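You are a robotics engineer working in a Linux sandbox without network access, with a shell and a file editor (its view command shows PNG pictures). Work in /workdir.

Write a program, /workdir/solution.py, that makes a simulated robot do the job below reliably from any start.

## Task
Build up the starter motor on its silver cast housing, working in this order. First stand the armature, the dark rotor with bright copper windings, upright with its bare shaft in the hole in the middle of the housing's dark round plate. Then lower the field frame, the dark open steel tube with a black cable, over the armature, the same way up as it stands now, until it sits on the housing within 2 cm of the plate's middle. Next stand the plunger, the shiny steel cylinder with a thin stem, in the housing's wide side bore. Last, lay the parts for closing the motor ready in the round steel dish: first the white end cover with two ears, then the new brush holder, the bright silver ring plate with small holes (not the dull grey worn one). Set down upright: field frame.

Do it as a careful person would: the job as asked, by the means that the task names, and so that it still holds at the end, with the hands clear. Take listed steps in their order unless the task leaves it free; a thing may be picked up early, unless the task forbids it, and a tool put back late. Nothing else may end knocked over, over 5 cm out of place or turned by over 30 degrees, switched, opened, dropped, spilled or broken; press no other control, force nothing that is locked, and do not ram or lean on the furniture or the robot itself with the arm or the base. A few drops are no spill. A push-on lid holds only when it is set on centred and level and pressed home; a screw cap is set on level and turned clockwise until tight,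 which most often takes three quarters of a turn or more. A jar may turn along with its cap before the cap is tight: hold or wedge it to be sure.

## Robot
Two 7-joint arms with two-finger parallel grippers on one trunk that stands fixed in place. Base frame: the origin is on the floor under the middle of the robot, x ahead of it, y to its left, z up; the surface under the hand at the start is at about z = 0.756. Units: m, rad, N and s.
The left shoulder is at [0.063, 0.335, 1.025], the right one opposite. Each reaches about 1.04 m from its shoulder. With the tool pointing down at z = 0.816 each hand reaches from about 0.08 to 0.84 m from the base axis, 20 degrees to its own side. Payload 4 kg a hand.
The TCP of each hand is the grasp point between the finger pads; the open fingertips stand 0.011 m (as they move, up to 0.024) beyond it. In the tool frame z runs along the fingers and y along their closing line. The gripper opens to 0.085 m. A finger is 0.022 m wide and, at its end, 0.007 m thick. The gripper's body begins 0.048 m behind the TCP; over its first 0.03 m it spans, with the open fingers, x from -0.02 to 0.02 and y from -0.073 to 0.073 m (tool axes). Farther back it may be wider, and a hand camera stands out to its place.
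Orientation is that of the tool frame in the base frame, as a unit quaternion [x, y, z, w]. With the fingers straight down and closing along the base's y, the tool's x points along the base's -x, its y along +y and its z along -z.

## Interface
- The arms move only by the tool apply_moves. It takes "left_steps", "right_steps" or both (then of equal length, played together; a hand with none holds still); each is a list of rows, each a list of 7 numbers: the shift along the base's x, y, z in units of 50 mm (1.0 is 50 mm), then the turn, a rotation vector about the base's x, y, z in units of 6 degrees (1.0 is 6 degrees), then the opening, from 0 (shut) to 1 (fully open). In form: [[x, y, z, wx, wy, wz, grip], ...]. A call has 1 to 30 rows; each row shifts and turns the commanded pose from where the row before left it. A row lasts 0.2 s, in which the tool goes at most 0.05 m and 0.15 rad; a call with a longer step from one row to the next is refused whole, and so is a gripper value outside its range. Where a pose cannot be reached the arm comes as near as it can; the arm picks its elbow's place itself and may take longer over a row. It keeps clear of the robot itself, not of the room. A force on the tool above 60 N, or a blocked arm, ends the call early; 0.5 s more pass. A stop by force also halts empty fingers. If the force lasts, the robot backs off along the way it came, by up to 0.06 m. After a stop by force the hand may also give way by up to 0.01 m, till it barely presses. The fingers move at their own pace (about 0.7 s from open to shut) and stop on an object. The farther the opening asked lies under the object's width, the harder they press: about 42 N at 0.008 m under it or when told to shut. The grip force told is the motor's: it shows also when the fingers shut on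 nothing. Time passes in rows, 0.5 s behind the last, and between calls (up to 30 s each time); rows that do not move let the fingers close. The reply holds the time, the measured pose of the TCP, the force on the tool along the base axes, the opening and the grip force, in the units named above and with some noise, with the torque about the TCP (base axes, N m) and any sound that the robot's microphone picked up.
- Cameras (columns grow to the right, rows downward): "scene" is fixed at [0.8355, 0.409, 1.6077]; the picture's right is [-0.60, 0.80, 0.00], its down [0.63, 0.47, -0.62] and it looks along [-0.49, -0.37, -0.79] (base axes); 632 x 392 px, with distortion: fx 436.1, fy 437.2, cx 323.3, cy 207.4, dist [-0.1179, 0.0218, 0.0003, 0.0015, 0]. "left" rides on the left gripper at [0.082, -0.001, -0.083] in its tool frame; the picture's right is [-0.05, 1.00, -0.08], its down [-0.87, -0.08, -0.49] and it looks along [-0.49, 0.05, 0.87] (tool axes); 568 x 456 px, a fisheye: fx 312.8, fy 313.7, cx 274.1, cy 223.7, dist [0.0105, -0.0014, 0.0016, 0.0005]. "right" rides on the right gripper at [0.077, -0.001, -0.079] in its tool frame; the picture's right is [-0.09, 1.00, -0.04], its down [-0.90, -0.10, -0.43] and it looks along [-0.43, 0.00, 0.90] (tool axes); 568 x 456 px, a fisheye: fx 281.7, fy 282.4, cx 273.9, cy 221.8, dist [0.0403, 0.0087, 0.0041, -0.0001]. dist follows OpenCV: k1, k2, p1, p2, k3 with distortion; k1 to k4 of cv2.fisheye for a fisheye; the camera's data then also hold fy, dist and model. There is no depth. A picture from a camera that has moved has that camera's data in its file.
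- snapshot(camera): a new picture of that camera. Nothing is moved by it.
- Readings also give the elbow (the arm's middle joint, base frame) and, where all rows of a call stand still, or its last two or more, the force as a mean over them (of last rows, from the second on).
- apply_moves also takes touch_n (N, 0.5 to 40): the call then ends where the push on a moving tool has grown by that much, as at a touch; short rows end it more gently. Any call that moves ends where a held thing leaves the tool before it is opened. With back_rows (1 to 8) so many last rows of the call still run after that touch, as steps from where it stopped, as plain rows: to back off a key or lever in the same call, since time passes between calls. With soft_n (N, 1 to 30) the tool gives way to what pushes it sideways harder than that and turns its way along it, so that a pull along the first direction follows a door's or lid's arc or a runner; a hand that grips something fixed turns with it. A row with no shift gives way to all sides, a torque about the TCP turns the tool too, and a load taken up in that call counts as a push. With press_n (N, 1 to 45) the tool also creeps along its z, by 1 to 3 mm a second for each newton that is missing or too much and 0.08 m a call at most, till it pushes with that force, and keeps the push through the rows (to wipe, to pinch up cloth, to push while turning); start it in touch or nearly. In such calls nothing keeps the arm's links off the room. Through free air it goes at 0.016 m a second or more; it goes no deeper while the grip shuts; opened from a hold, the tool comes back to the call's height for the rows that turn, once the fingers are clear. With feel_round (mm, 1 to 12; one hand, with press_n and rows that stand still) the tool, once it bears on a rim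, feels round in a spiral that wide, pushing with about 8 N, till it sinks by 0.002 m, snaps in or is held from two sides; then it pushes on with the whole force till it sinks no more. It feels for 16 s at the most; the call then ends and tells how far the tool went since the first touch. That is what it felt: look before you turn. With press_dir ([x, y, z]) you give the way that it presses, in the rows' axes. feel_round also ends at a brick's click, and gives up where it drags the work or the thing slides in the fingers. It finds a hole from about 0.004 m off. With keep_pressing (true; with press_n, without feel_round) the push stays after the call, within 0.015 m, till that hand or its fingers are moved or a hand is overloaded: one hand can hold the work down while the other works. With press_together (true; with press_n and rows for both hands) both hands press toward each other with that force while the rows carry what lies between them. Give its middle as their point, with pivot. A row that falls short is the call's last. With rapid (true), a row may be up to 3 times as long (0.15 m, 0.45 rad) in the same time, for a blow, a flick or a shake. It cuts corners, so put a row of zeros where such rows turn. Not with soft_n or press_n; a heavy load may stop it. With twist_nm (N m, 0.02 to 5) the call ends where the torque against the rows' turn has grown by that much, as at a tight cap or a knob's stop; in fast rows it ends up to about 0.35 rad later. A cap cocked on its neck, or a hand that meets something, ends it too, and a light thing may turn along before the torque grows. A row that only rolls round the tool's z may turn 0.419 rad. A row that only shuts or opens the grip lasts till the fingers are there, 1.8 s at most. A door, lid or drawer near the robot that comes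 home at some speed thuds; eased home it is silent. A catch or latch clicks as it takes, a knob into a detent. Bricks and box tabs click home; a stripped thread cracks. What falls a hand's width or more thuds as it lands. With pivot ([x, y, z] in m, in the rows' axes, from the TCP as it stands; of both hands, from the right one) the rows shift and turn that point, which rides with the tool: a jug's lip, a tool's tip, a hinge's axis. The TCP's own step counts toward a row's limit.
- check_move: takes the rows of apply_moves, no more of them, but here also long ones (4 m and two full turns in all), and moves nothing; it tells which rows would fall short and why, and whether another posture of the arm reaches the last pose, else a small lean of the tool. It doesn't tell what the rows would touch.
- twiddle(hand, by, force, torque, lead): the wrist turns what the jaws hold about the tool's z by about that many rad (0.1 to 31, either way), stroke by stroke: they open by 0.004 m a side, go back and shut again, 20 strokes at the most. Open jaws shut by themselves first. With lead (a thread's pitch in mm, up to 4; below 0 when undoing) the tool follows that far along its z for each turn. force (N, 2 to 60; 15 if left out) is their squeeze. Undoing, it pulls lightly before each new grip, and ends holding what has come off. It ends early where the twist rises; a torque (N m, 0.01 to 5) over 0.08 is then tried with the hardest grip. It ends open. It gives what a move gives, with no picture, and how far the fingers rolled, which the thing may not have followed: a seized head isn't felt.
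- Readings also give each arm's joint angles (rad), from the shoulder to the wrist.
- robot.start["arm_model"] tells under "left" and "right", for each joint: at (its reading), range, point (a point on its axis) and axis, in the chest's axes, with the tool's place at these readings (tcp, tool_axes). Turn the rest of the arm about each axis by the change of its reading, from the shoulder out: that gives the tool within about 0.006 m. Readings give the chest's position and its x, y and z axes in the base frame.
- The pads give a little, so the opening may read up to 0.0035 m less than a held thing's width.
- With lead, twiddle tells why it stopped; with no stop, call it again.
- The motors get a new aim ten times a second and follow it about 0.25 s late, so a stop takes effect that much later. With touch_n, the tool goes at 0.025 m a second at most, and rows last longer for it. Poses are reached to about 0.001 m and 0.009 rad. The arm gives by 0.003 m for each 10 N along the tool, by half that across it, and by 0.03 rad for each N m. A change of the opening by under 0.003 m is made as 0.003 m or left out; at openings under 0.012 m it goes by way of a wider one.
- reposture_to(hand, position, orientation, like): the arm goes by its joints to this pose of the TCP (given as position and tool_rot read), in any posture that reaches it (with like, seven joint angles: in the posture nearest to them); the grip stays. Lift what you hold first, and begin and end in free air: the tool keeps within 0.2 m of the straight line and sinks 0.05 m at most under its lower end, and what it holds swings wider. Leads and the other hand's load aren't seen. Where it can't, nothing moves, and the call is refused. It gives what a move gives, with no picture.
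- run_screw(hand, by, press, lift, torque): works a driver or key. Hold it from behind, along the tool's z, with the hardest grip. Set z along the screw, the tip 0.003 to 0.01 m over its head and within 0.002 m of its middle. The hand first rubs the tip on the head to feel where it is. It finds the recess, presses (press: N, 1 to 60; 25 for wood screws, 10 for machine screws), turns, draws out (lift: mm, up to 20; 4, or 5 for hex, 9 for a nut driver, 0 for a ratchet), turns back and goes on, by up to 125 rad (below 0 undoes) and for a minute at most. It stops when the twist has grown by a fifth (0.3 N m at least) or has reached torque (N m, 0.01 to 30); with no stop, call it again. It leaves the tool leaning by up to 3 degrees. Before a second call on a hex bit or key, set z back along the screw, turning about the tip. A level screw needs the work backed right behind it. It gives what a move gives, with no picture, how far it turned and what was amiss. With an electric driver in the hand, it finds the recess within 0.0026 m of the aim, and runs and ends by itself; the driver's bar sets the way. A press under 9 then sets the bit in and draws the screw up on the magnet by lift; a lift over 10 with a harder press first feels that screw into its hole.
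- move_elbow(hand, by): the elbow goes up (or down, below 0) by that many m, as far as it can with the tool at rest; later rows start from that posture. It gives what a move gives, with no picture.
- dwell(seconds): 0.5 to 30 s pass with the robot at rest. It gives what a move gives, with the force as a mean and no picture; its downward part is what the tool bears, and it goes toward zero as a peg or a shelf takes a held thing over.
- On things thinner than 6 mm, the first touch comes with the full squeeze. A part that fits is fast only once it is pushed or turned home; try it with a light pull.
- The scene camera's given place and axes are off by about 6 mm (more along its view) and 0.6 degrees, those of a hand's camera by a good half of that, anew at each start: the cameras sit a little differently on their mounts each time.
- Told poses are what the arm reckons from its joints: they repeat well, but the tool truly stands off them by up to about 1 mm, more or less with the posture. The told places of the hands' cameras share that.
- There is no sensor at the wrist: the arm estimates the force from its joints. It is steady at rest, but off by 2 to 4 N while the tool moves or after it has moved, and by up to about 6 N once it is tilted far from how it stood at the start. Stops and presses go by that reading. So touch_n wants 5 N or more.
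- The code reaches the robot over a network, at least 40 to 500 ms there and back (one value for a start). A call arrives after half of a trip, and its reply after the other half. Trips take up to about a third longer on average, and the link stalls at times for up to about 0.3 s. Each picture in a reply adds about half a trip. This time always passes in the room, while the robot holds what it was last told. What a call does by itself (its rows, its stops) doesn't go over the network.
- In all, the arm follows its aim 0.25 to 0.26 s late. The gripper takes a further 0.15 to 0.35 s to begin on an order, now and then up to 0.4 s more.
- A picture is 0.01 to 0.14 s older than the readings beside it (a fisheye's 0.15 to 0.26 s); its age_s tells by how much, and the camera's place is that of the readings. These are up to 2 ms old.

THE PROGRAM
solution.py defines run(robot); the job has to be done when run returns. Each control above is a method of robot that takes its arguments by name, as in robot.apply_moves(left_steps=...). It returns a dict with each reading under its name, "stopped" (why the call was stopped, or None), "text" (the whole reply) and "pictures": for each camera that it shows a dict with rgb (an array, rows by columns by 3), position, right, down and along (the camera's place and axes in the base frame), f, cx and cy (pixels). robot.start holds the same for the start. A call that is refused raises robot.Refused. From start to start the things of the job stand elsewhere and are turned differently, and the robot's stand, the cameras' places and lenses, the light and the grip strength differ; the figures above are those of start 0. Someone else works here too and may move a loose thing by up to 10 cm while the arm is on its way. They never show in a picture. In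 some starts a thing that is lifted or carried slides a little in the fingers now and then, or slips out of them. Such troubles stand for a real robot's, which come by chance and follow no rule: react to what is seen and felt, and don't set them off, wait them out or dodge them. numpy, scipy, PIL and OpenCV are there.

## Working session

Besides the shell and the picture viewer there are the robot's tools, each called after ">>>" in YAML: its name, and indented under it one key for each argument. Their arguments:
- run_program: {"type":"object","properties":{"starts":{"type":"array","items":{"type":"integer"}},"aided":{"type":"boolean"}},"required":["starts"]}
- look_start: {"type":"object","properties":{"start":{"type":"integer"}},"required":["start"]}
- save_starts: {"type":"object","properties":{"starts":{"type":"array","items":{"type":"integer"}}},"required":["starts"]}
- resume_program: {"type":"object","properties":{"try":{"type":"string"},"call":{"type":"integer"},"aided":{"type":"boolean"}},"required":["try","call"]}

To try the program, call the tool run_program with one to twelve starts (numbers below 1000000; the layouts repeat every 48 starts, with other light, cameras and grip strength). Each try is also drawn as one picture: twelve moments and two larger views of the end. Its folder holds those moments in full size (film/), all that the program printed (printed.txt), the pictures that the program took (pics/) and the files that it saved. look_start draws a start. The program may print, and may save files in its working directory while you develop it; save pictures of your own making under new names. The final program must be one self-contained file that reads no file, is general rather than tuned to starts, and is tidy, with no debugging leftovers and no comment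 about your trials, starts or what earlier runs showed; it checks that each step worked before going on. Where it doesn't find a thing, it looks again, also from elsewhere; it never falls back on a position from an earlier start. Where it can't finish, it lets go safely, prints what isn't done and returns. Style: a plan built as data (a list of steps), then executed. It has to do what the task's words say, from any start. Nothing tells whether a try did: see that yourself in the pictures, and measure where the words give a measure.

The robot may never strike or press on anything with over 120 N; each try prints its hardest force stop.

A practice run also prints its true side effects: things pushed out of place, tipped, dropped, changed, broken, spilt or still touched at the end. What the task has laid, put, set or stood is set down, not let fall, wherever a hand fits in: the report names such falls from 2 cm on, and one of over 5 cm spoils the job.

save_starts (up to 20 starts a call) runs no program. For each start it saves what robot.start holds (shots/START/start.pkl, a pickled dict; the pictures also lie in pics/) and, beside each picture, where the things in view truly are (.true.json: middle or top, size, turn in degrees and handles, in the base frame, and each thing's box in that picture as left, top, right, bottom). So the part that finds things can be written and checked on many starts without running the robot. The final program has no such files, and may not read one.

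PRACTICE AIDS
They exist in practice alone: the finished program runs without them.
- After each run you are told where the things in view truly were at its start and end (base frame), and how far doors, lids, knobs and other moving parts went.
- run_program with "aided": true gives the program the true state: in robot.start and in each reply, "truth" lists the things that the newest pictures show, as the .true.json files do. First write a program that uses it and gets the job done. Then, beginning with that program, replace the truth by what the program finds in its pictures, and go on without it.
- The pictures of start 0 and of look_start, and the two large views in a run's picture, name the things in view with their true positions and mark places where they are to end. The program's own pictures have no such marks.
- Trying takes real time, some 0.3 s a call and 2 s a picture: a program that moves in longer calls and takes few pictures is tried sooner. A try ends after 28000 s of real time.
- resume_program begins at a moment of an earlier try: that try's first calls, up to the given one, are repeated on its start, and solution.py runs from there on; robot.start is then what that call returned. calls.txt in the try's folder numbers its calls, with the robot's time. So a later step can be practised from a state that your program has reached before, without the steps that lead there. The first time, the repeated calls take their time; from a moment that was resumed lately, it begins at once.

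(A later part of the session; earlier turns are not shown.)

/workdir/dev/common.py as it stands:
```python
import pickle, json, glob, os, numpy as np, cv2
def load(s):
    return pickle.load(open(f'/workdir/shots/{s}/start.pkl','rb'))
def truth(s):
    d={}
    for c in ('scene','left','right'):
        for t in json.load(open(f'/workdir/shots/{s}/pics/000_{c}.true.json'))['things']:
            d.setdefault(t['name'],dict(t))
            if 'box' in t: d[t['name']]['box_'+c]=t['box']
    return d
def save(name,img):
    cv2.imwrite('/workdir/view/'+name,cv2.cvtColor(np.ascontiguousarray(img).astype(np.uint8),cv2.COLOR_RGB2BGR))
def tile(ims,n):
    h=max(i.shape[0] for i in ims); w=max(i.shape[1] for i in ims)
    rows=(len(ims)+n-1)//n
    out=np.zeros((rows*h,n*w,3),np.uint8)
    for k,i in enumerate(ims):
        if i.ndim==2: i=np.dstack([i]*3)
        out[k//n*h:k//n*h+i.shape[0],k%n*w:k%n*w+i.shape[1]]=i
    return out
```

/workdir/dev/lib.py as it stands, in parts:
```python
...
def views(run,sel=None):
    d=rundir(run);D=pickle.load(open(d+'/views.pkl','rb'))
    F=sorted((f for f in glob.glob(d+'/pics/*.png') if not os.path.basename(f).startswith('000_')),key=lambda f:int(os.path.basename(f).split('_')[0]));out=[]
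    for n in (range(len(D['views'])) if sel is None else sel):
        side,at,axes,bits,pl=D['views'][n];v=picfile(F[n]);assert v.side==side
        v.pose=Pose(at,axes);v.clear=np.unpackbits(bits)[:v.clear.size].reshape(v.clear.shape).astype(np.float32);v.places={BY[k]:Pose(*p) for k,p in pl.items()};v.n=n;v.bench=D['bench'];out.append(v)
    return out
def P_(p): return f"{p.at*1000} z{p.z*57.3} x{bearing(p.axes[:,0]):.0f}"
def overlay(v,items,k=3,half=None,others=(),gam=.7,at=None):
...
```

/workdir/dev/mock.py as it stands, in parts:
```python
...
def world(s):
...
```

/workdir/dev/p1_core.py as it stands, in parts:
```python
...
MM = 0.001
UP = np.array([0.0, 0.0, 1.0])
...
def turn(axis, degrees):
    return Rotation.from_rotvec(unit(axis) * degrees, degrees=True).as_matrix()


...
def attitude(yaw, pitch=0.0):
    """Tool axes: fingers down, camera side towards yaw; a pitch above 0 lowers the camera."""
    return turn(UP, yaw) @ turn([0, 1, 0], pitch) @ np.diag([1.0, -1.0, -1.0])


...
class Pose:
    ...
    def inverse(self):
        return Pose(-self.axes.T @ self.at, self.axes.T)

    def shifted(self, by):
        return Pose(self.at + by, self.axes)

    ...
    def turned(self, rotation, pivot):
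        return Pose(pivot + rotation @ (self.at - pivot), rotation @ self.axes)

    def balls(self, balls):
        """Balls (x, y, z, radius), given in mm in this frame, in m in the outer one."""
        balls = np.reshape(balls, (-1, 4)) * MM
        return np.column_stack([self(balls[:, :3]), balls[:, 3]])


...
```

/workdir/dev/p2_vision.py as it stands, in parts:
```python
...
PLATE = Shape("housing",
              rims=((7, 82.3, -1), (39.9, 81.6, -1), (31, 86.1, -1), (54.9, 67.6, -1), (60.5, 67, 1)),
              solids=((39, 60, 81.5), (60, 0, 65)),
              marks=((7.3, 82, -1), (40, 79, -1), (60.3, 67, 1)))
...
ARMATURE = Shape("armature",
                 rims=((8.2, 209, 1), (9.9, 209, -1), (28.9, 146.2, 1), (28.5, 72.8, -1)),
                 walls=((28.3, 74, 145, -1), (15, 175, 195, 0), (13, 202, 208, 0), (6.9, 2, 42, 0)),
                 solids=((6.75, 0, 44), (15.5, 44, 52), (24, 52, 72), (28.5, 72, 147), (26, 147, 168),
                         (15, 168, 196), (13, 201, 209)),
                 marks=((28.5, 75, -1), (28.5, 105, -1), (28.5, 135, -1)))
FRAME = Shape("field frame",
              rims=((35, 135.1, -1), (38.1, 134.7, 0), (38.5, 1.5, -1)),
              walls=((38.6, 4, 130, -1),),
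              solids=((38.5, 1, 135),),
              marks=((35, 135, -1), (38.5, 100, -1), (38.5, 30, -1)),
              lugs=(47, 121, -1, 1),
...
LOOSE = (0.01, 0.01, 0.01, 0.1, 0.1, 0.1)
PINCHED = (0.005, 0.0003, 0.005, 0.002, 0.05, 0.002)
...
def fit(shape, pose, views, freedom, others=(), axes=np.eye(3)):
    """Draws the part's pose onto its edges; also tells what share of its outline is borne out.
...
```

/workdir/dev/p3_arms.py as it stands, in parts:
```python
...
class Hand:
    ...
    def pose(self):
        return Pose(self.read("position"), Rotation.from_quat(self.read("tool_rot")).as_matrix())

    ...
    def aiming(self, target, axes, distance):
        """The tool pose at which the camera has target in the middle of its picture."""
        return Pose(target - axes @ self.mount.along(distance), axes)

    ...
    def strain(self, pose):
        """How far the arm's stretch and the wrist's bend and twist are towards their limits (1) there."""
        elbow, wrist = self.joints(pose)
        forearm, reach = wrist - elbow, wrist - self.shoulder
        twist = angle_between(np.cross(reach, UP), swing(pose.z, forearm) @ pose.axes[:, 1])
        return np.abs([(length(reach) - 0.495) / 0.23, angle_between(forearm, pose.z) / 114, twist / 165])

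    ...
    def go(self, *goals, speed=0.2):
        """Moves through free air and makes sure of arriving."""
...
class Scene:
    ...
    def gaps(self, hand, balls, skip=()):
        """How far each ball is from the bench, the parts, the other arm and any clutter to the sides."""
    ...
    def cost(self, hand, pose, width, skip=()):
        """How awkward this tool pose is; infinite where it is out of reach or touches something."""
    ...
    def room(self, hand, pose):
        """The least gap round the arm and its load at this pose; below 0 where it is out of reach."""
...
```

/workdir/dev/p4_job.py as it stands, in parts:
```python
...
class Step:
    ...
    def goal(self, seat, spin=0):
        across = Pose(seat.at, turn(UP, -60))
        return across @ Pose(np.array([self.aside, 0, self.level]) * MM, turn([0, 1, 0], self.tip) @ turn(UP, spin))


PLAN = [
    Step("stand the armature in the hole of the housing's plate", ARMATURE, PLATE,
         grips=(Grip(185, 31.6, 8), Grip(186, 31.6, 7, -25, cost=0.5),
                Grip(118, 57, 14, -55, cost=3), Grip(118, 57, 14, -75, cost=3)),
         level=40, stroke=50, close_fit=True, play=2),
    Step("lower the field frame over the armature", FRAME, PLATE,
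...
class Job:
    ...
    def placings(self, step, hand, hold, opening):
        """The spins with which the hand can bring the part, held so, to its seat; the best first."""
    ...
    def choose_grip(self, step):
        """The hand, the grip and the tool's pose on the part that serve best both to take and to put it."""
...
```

View /workdir/view/a.png

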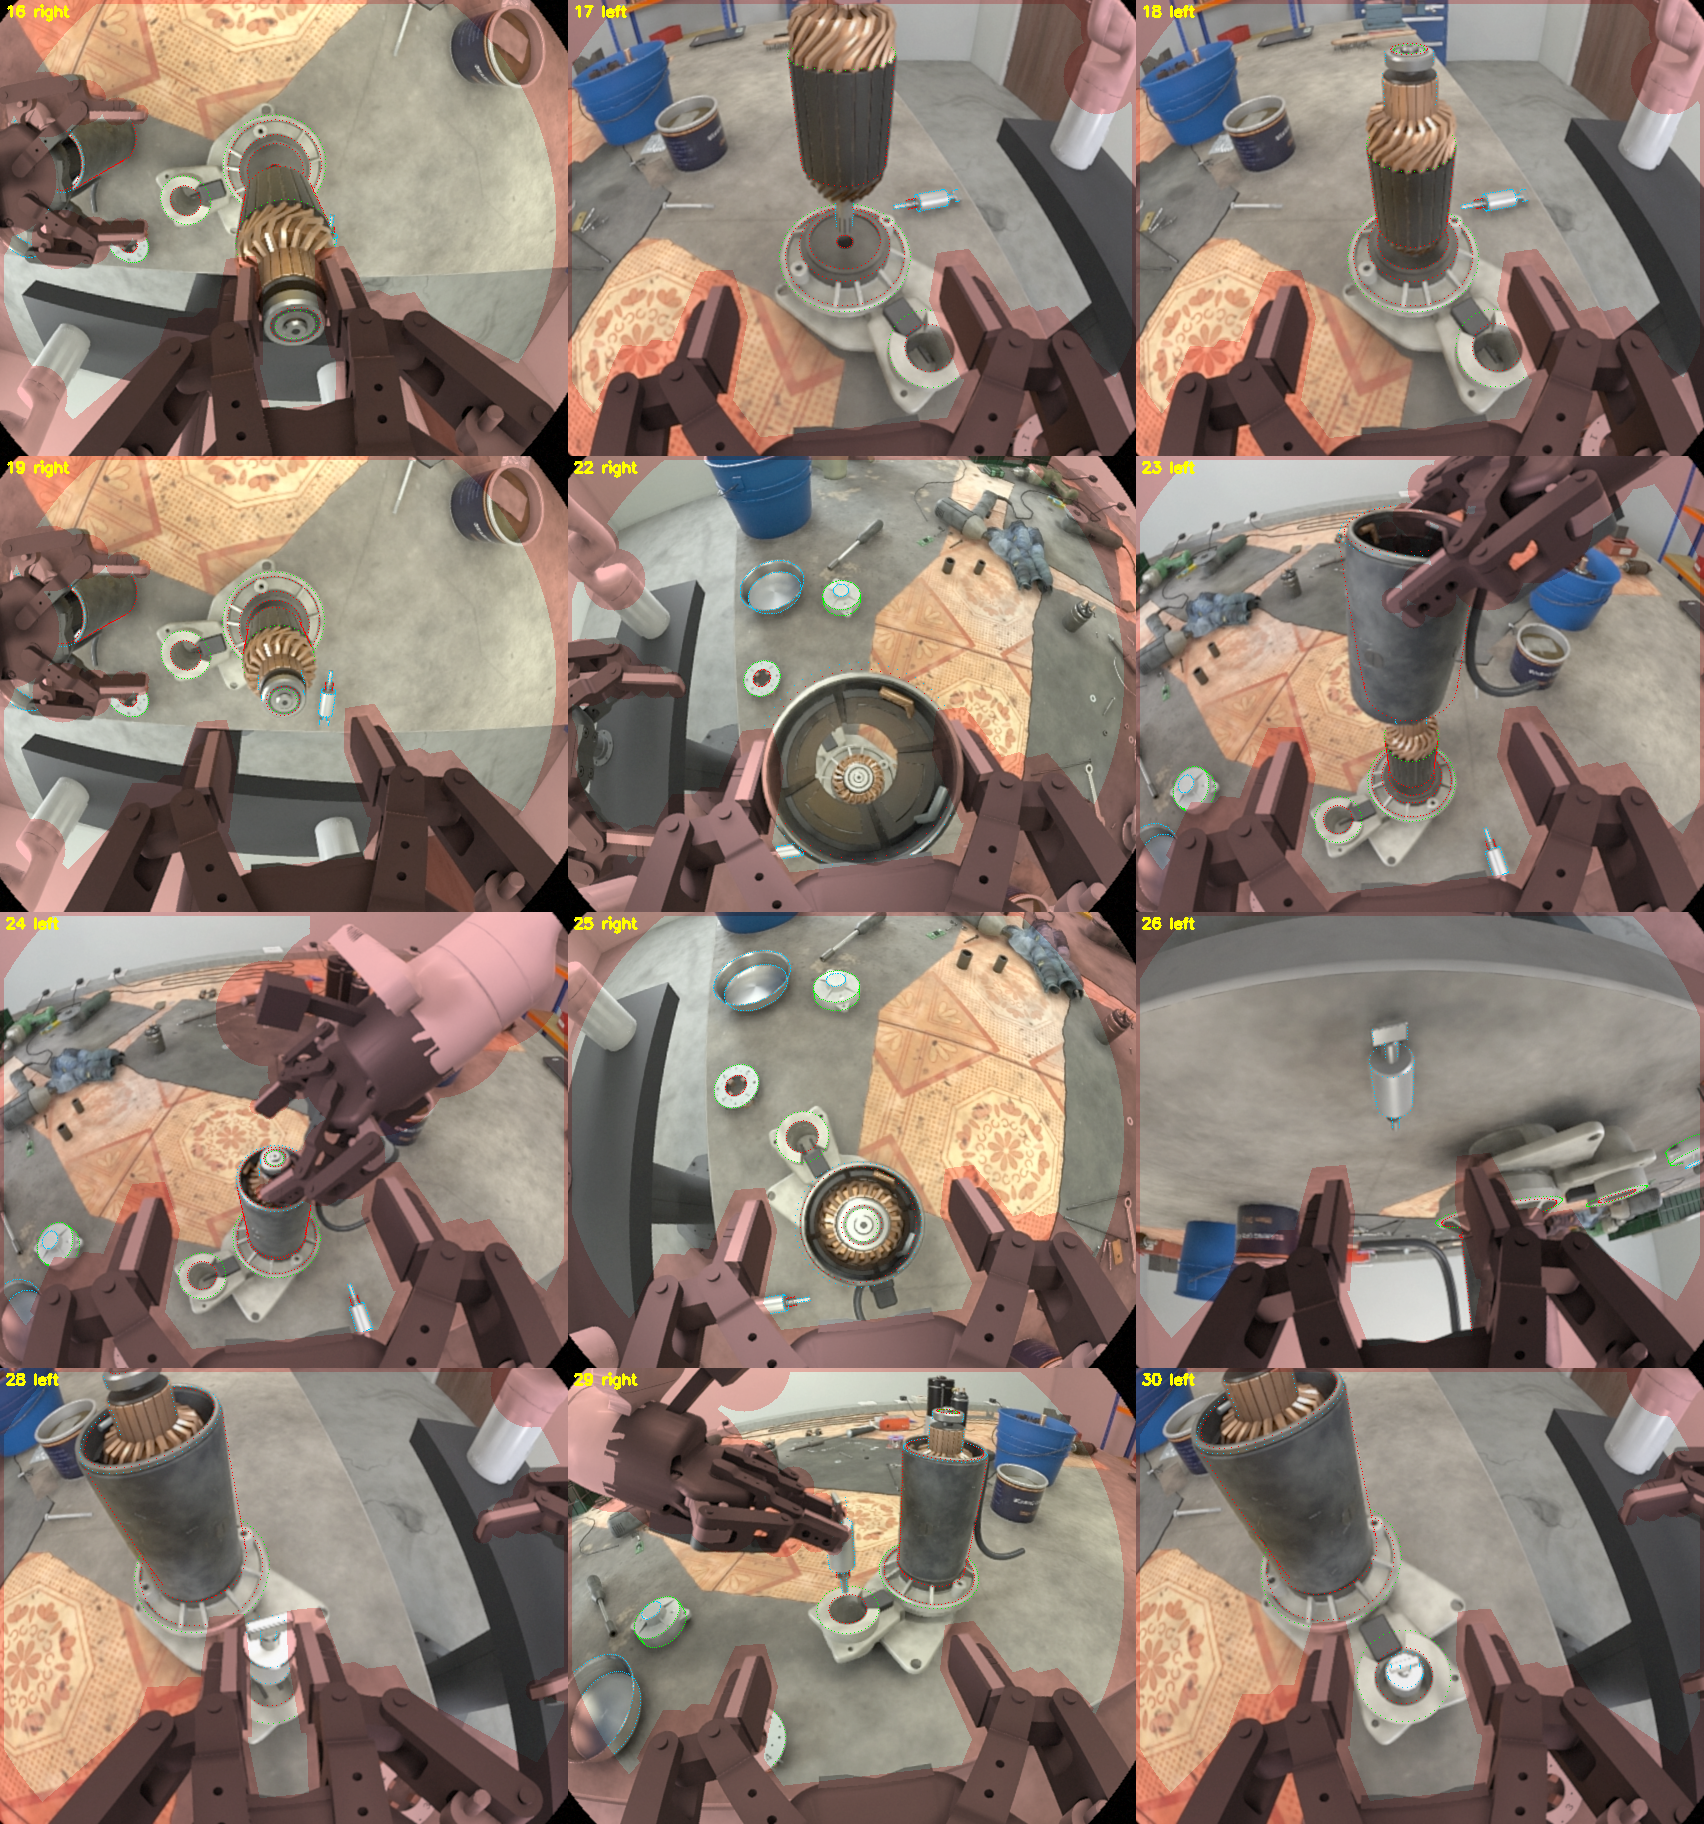

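```bash
cd /workdir/dev; cat > t9.py <<'E'
from lib import *
V=views(8,[22,23,24,25])
tool=Pose(np.array([552.4,-93.3,1145.2])*MM,attitude(90,-48.2))
part=V[0].places[FRAME];oth=[(s,p) for s,p in V[0].places.items() if s is not FRAME]
R=[]
for a in (-10,-7,-5,0,5,7,10):
    p,q=fit(FRAME,part.turned(turn(tool.axes[:,1],a),tool.at),V[:2],PINCHED,oth,tool.axes);print(a,P_(p),round(q,2));R.append((q,a,p))
p=max(R)[2]
p2,q=fit(FRAME,Pose(np.array([.5527,-.0915,.8384])),V[2:],LOOSE,oth);print(P_(p2),q)
save('a.png',tile([overlay(V[0],[(FRAME,p)],3,130),overlay(V[1],[(FRAME,p)],3,130),overlay(V[2],[(FRAME,p2)],5,78),overlay(V[3],[(FRAME,p2)],5,78)],2))
E
python3 t9.py
```

```text
-10 [ 552.8 -108.3 1029.1] z[-0.1  6.4 56.9] x-75 0.4
-7 [ 553.  -105.4 1027.9] z[-0.   4.9 57.1] x-75 0.44
-5 [ 553.  -105.3 1027.9] z[-0.   4.8 57.1] x-75 0.44
0 [ 552.5  -82.5 1025.9] z[-0.1 -5.8 57. ] x-75 0.66
5 [ 552.4  -80.9 1026.8] z[-0.  -6.7 56.9] x-75 0.59
7 [ 552.5  -80.8 1026.9] z[-0.  -6.8 56.9] x-75 0.58
10 [ 553.1  -73.4 1029.6] z[ -0.  -10.3  56.4] x-75 0.49
[546.7 -92.6 838.8] z[ 3.1  0.2 57.2] x-0 0.7733333333333333
```

View /workdir/view/a.png

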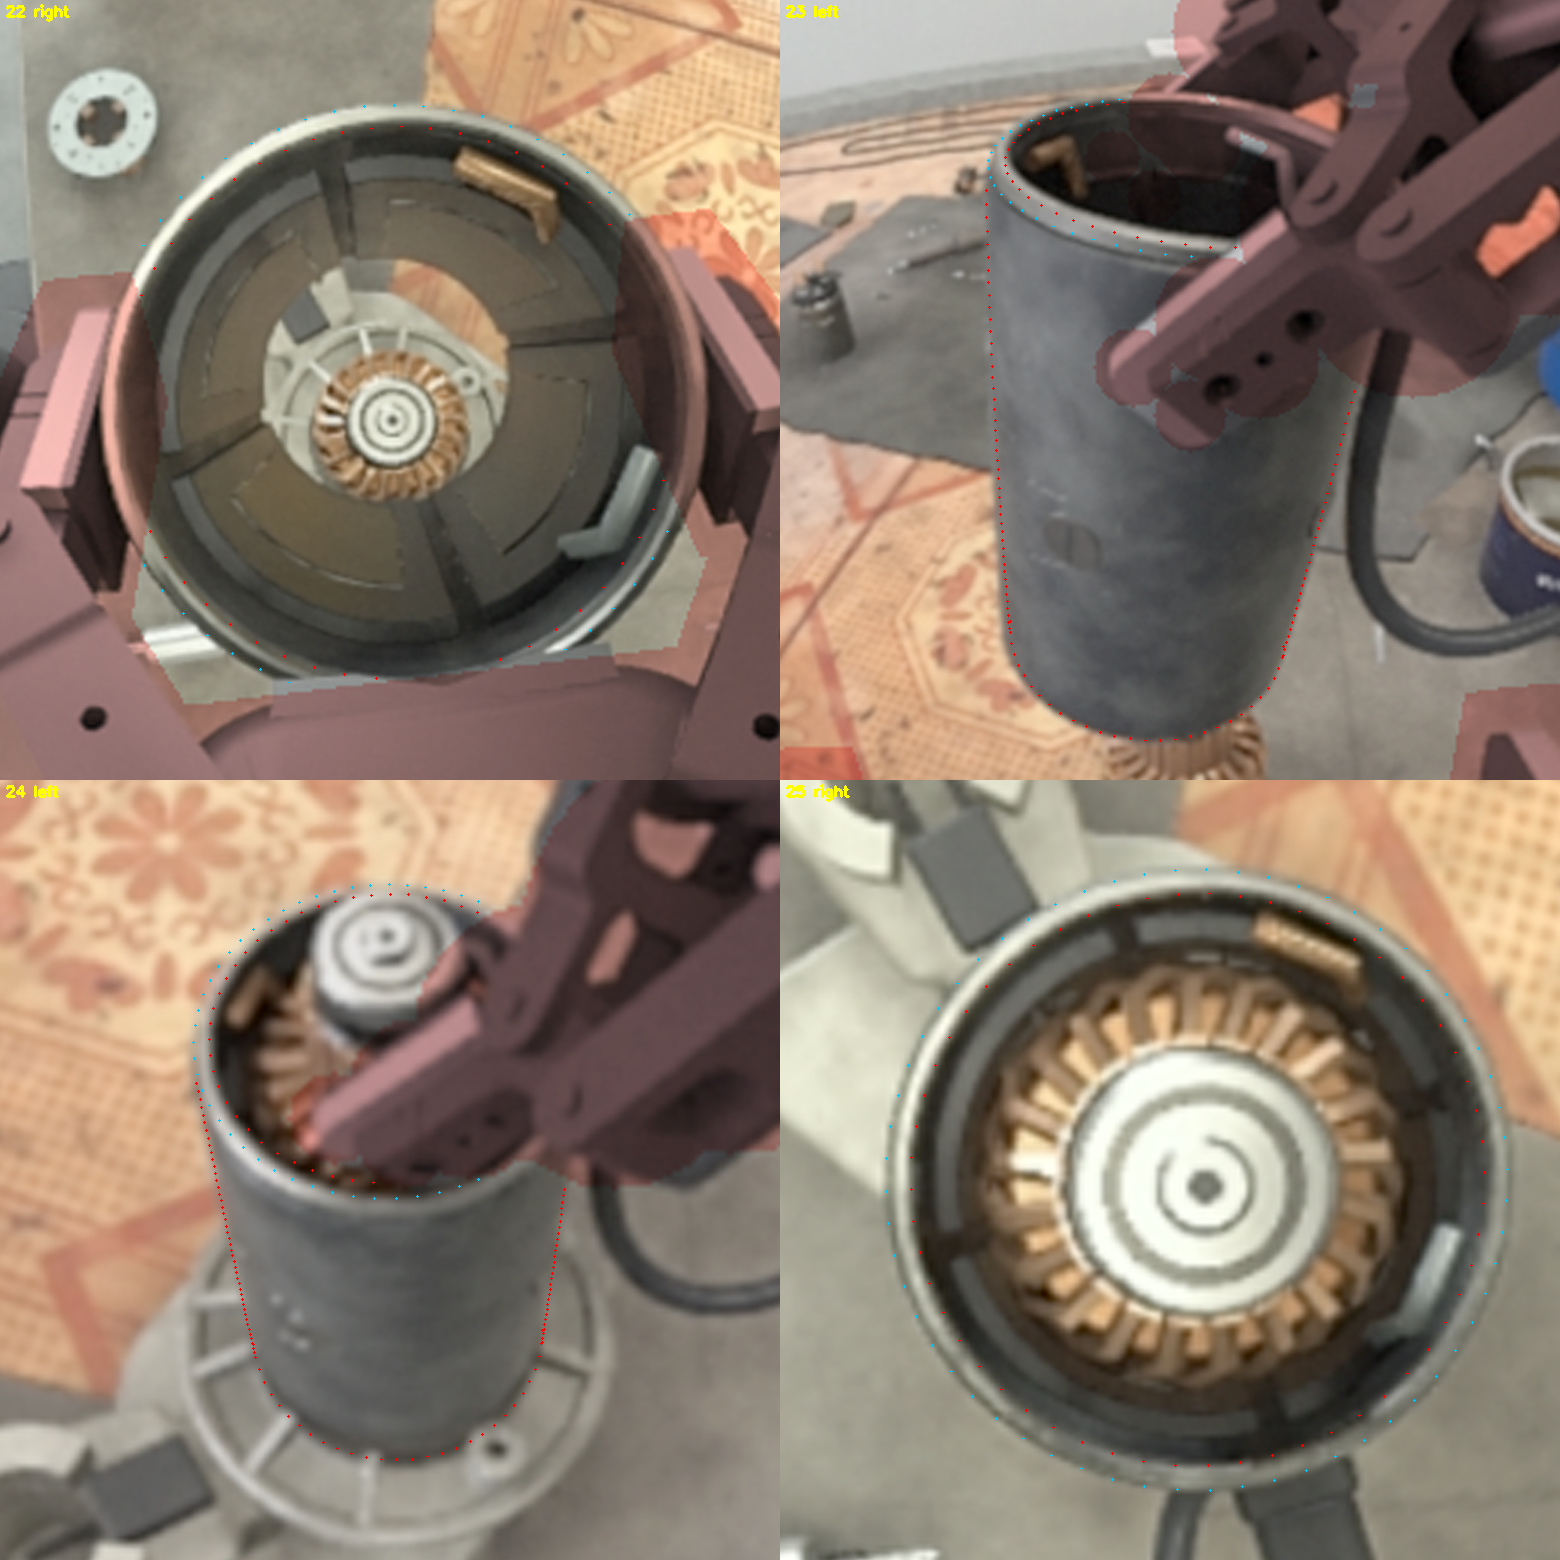

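```bash
cd /workdir/dev; cat > t10.py <<'E'
from mock import *
for s in (13,5,3,41):
    job=world(s);sc=job.scene;L,R=job.hands
    print(s,{k.name[:5]:(v.at[:2]*1000).round().tolist() for k,v in sc.places.items()},sc.free,sc.bench)
    for h in job.hands: h.go(h.home)
    st=PLAN[0]
    for g in st.grips[:2]:
        t=g.tool(0);p=sc.places[ARMATURE]@t
        print(' R',g.pitch,sc.cost(R,p,g.opening,(ARMATURE,)),R.strain(p)*100,job.placings(st,R,t.inverse(),g.opening)[:1],R.strain((st.goal(sc.places[PLATE],30)@t).shifted(.065*UP))*100)
    if s==13:
        h,g,tool=job.choose_grip(st);h.part,h.hold=st.part,tool.inverse();sc.places.pop(st.part);h.go((st.goal(sc.places[PLATE],15)@tool).shifted(.062*UP))
        for pitch,d in product((-70,-55,-40),(.26,.32,.4)):
            p=L.aiming((h.pose@h.hold).at,attitude(-60,pitch),d);print(pitch,d,sc.cost(L,p,.085),sc.room(L,p),L.strain(p)*100,np.argmin(sc.gaps(L,L.balls(p,.085))))
E
python3 t10.py
```

```text
13 {'housi': [565.0, -147.0], 'side ': [525.0, -39.0], 'field': [606.0, 118.0], 'armat': [500.0, -322.0], 'end c': [649.0, 245.0], 'brush': [412.0, 52.0], 'dish': [434.0, 196.0], 'plung': [479.0, -239.0]} [-0.5  0.4] 0.752
 R 0 0.10250975521809201 [ 3.4 54.   1. ] [(np.float64(0.3002364495156253), 75)] [63.2 77.  30.5]
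 R -25 0.11647078922236137 [54.2 21.   1.1] [(np.float64(0.03331468755609994), 75)] [28.8 58.1 28.5]
-70 0.26 2.4955546993030095 0.008000000000000007 [77.5 55.3 21.4] 28
-70 0.32 2.906029322062733 0.008000000000000007 [89.1 53.4 23.2] 28
-70 0.4 3.6103530818264247 0.008000000000000007 [97.1 50.6 25.1] 28
-55 0.26 1.8086502654686052 0.008000000000000007 [47.5 26.6 14.5] 28
-55 0.32 1.7376272919261373 0.008000000000000007 [49.1 25.6 14.5] 28
-55 0.4 1.6854631735169958 0.008000000000000007 [44.9 28.6 14.2] 28
-40 0.26 2.7909092900520966 0.0006639170647855866 [ 3.5 22.1 11.1] 18
-40 0.32 inf -0.0009972206040216522 [ 2.9 28.6 10.6] 18
-40 0.4 1.7604474256346339 0.008000000000000007 [15.7 38.6  9.8] 28
5 {'housi': [577.0, -116.0], 'side ': [530.0, -12.0], 'field': [605.0, 153.0], 'armat': [628.0, -272.0], 'end c': [642.0, 302.0], 'brush': [441.0, 103.0], 'dish': [430.0, 382.0], 'plung': [498.0, -215.0]} [-0.4  0.5] 0.752
 R 0 1.8522212371992286 [53.4 64.8  3.8] [(np.float64(1.653762301348005), 90)] [70.2 79.  32.1]
 R -25 1.346451691595717 [ 5.8 27.7  4. ] [(np.float64(1.3208989390575105), 90)] [37.7 60.5 29.4]
3 {'housi': [625.0, -47.0], 'side ': [576.0, 57.0], 'field': [621.0, 238.0], 'armat': [486.0, -228.0], 'end c': [692.0, 368.0], 'brush': [449.0, 45.0], 'dish': [489.0, 254.0], 'plung': [548.0, -147.0]} [-0.4  0.5] 0.759
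 R 0 1.8746125873612367 [ 3.  54.8  8.6] [(np.float64(3.676124565960152), 90)] [99.2 93.6 34.6]
 R -25 1.7840960345359564 [52.1 24.5 10.1] [(np.float64(1.9235123316279379), 90)] [69.2 69.2 29. ]
41 {'housi': [600.0, -34.0], 'side ': [548.0, 68.0], 'field': [584.0, 225.0], 'armat': [613.0, -277.0], 'end c': [620.0, 374.0], 'brush': [446.0, 193.0], 'dish': [459.0, 436.0], 'plung': [526.0, -136.0]} [-0.4  0.6] 0.76
 R 0 1.5222980976212743 [48.6 64.3  3.7] [(np.float64(1.9387446344171395), 90)] [93.4 89.5 35.9]
 R -25 1.2205369201812661 [10.3 27.9  3.8] [(np.float64(1.0624796807279824), 60)] [65.4 69.2 30.5]
```

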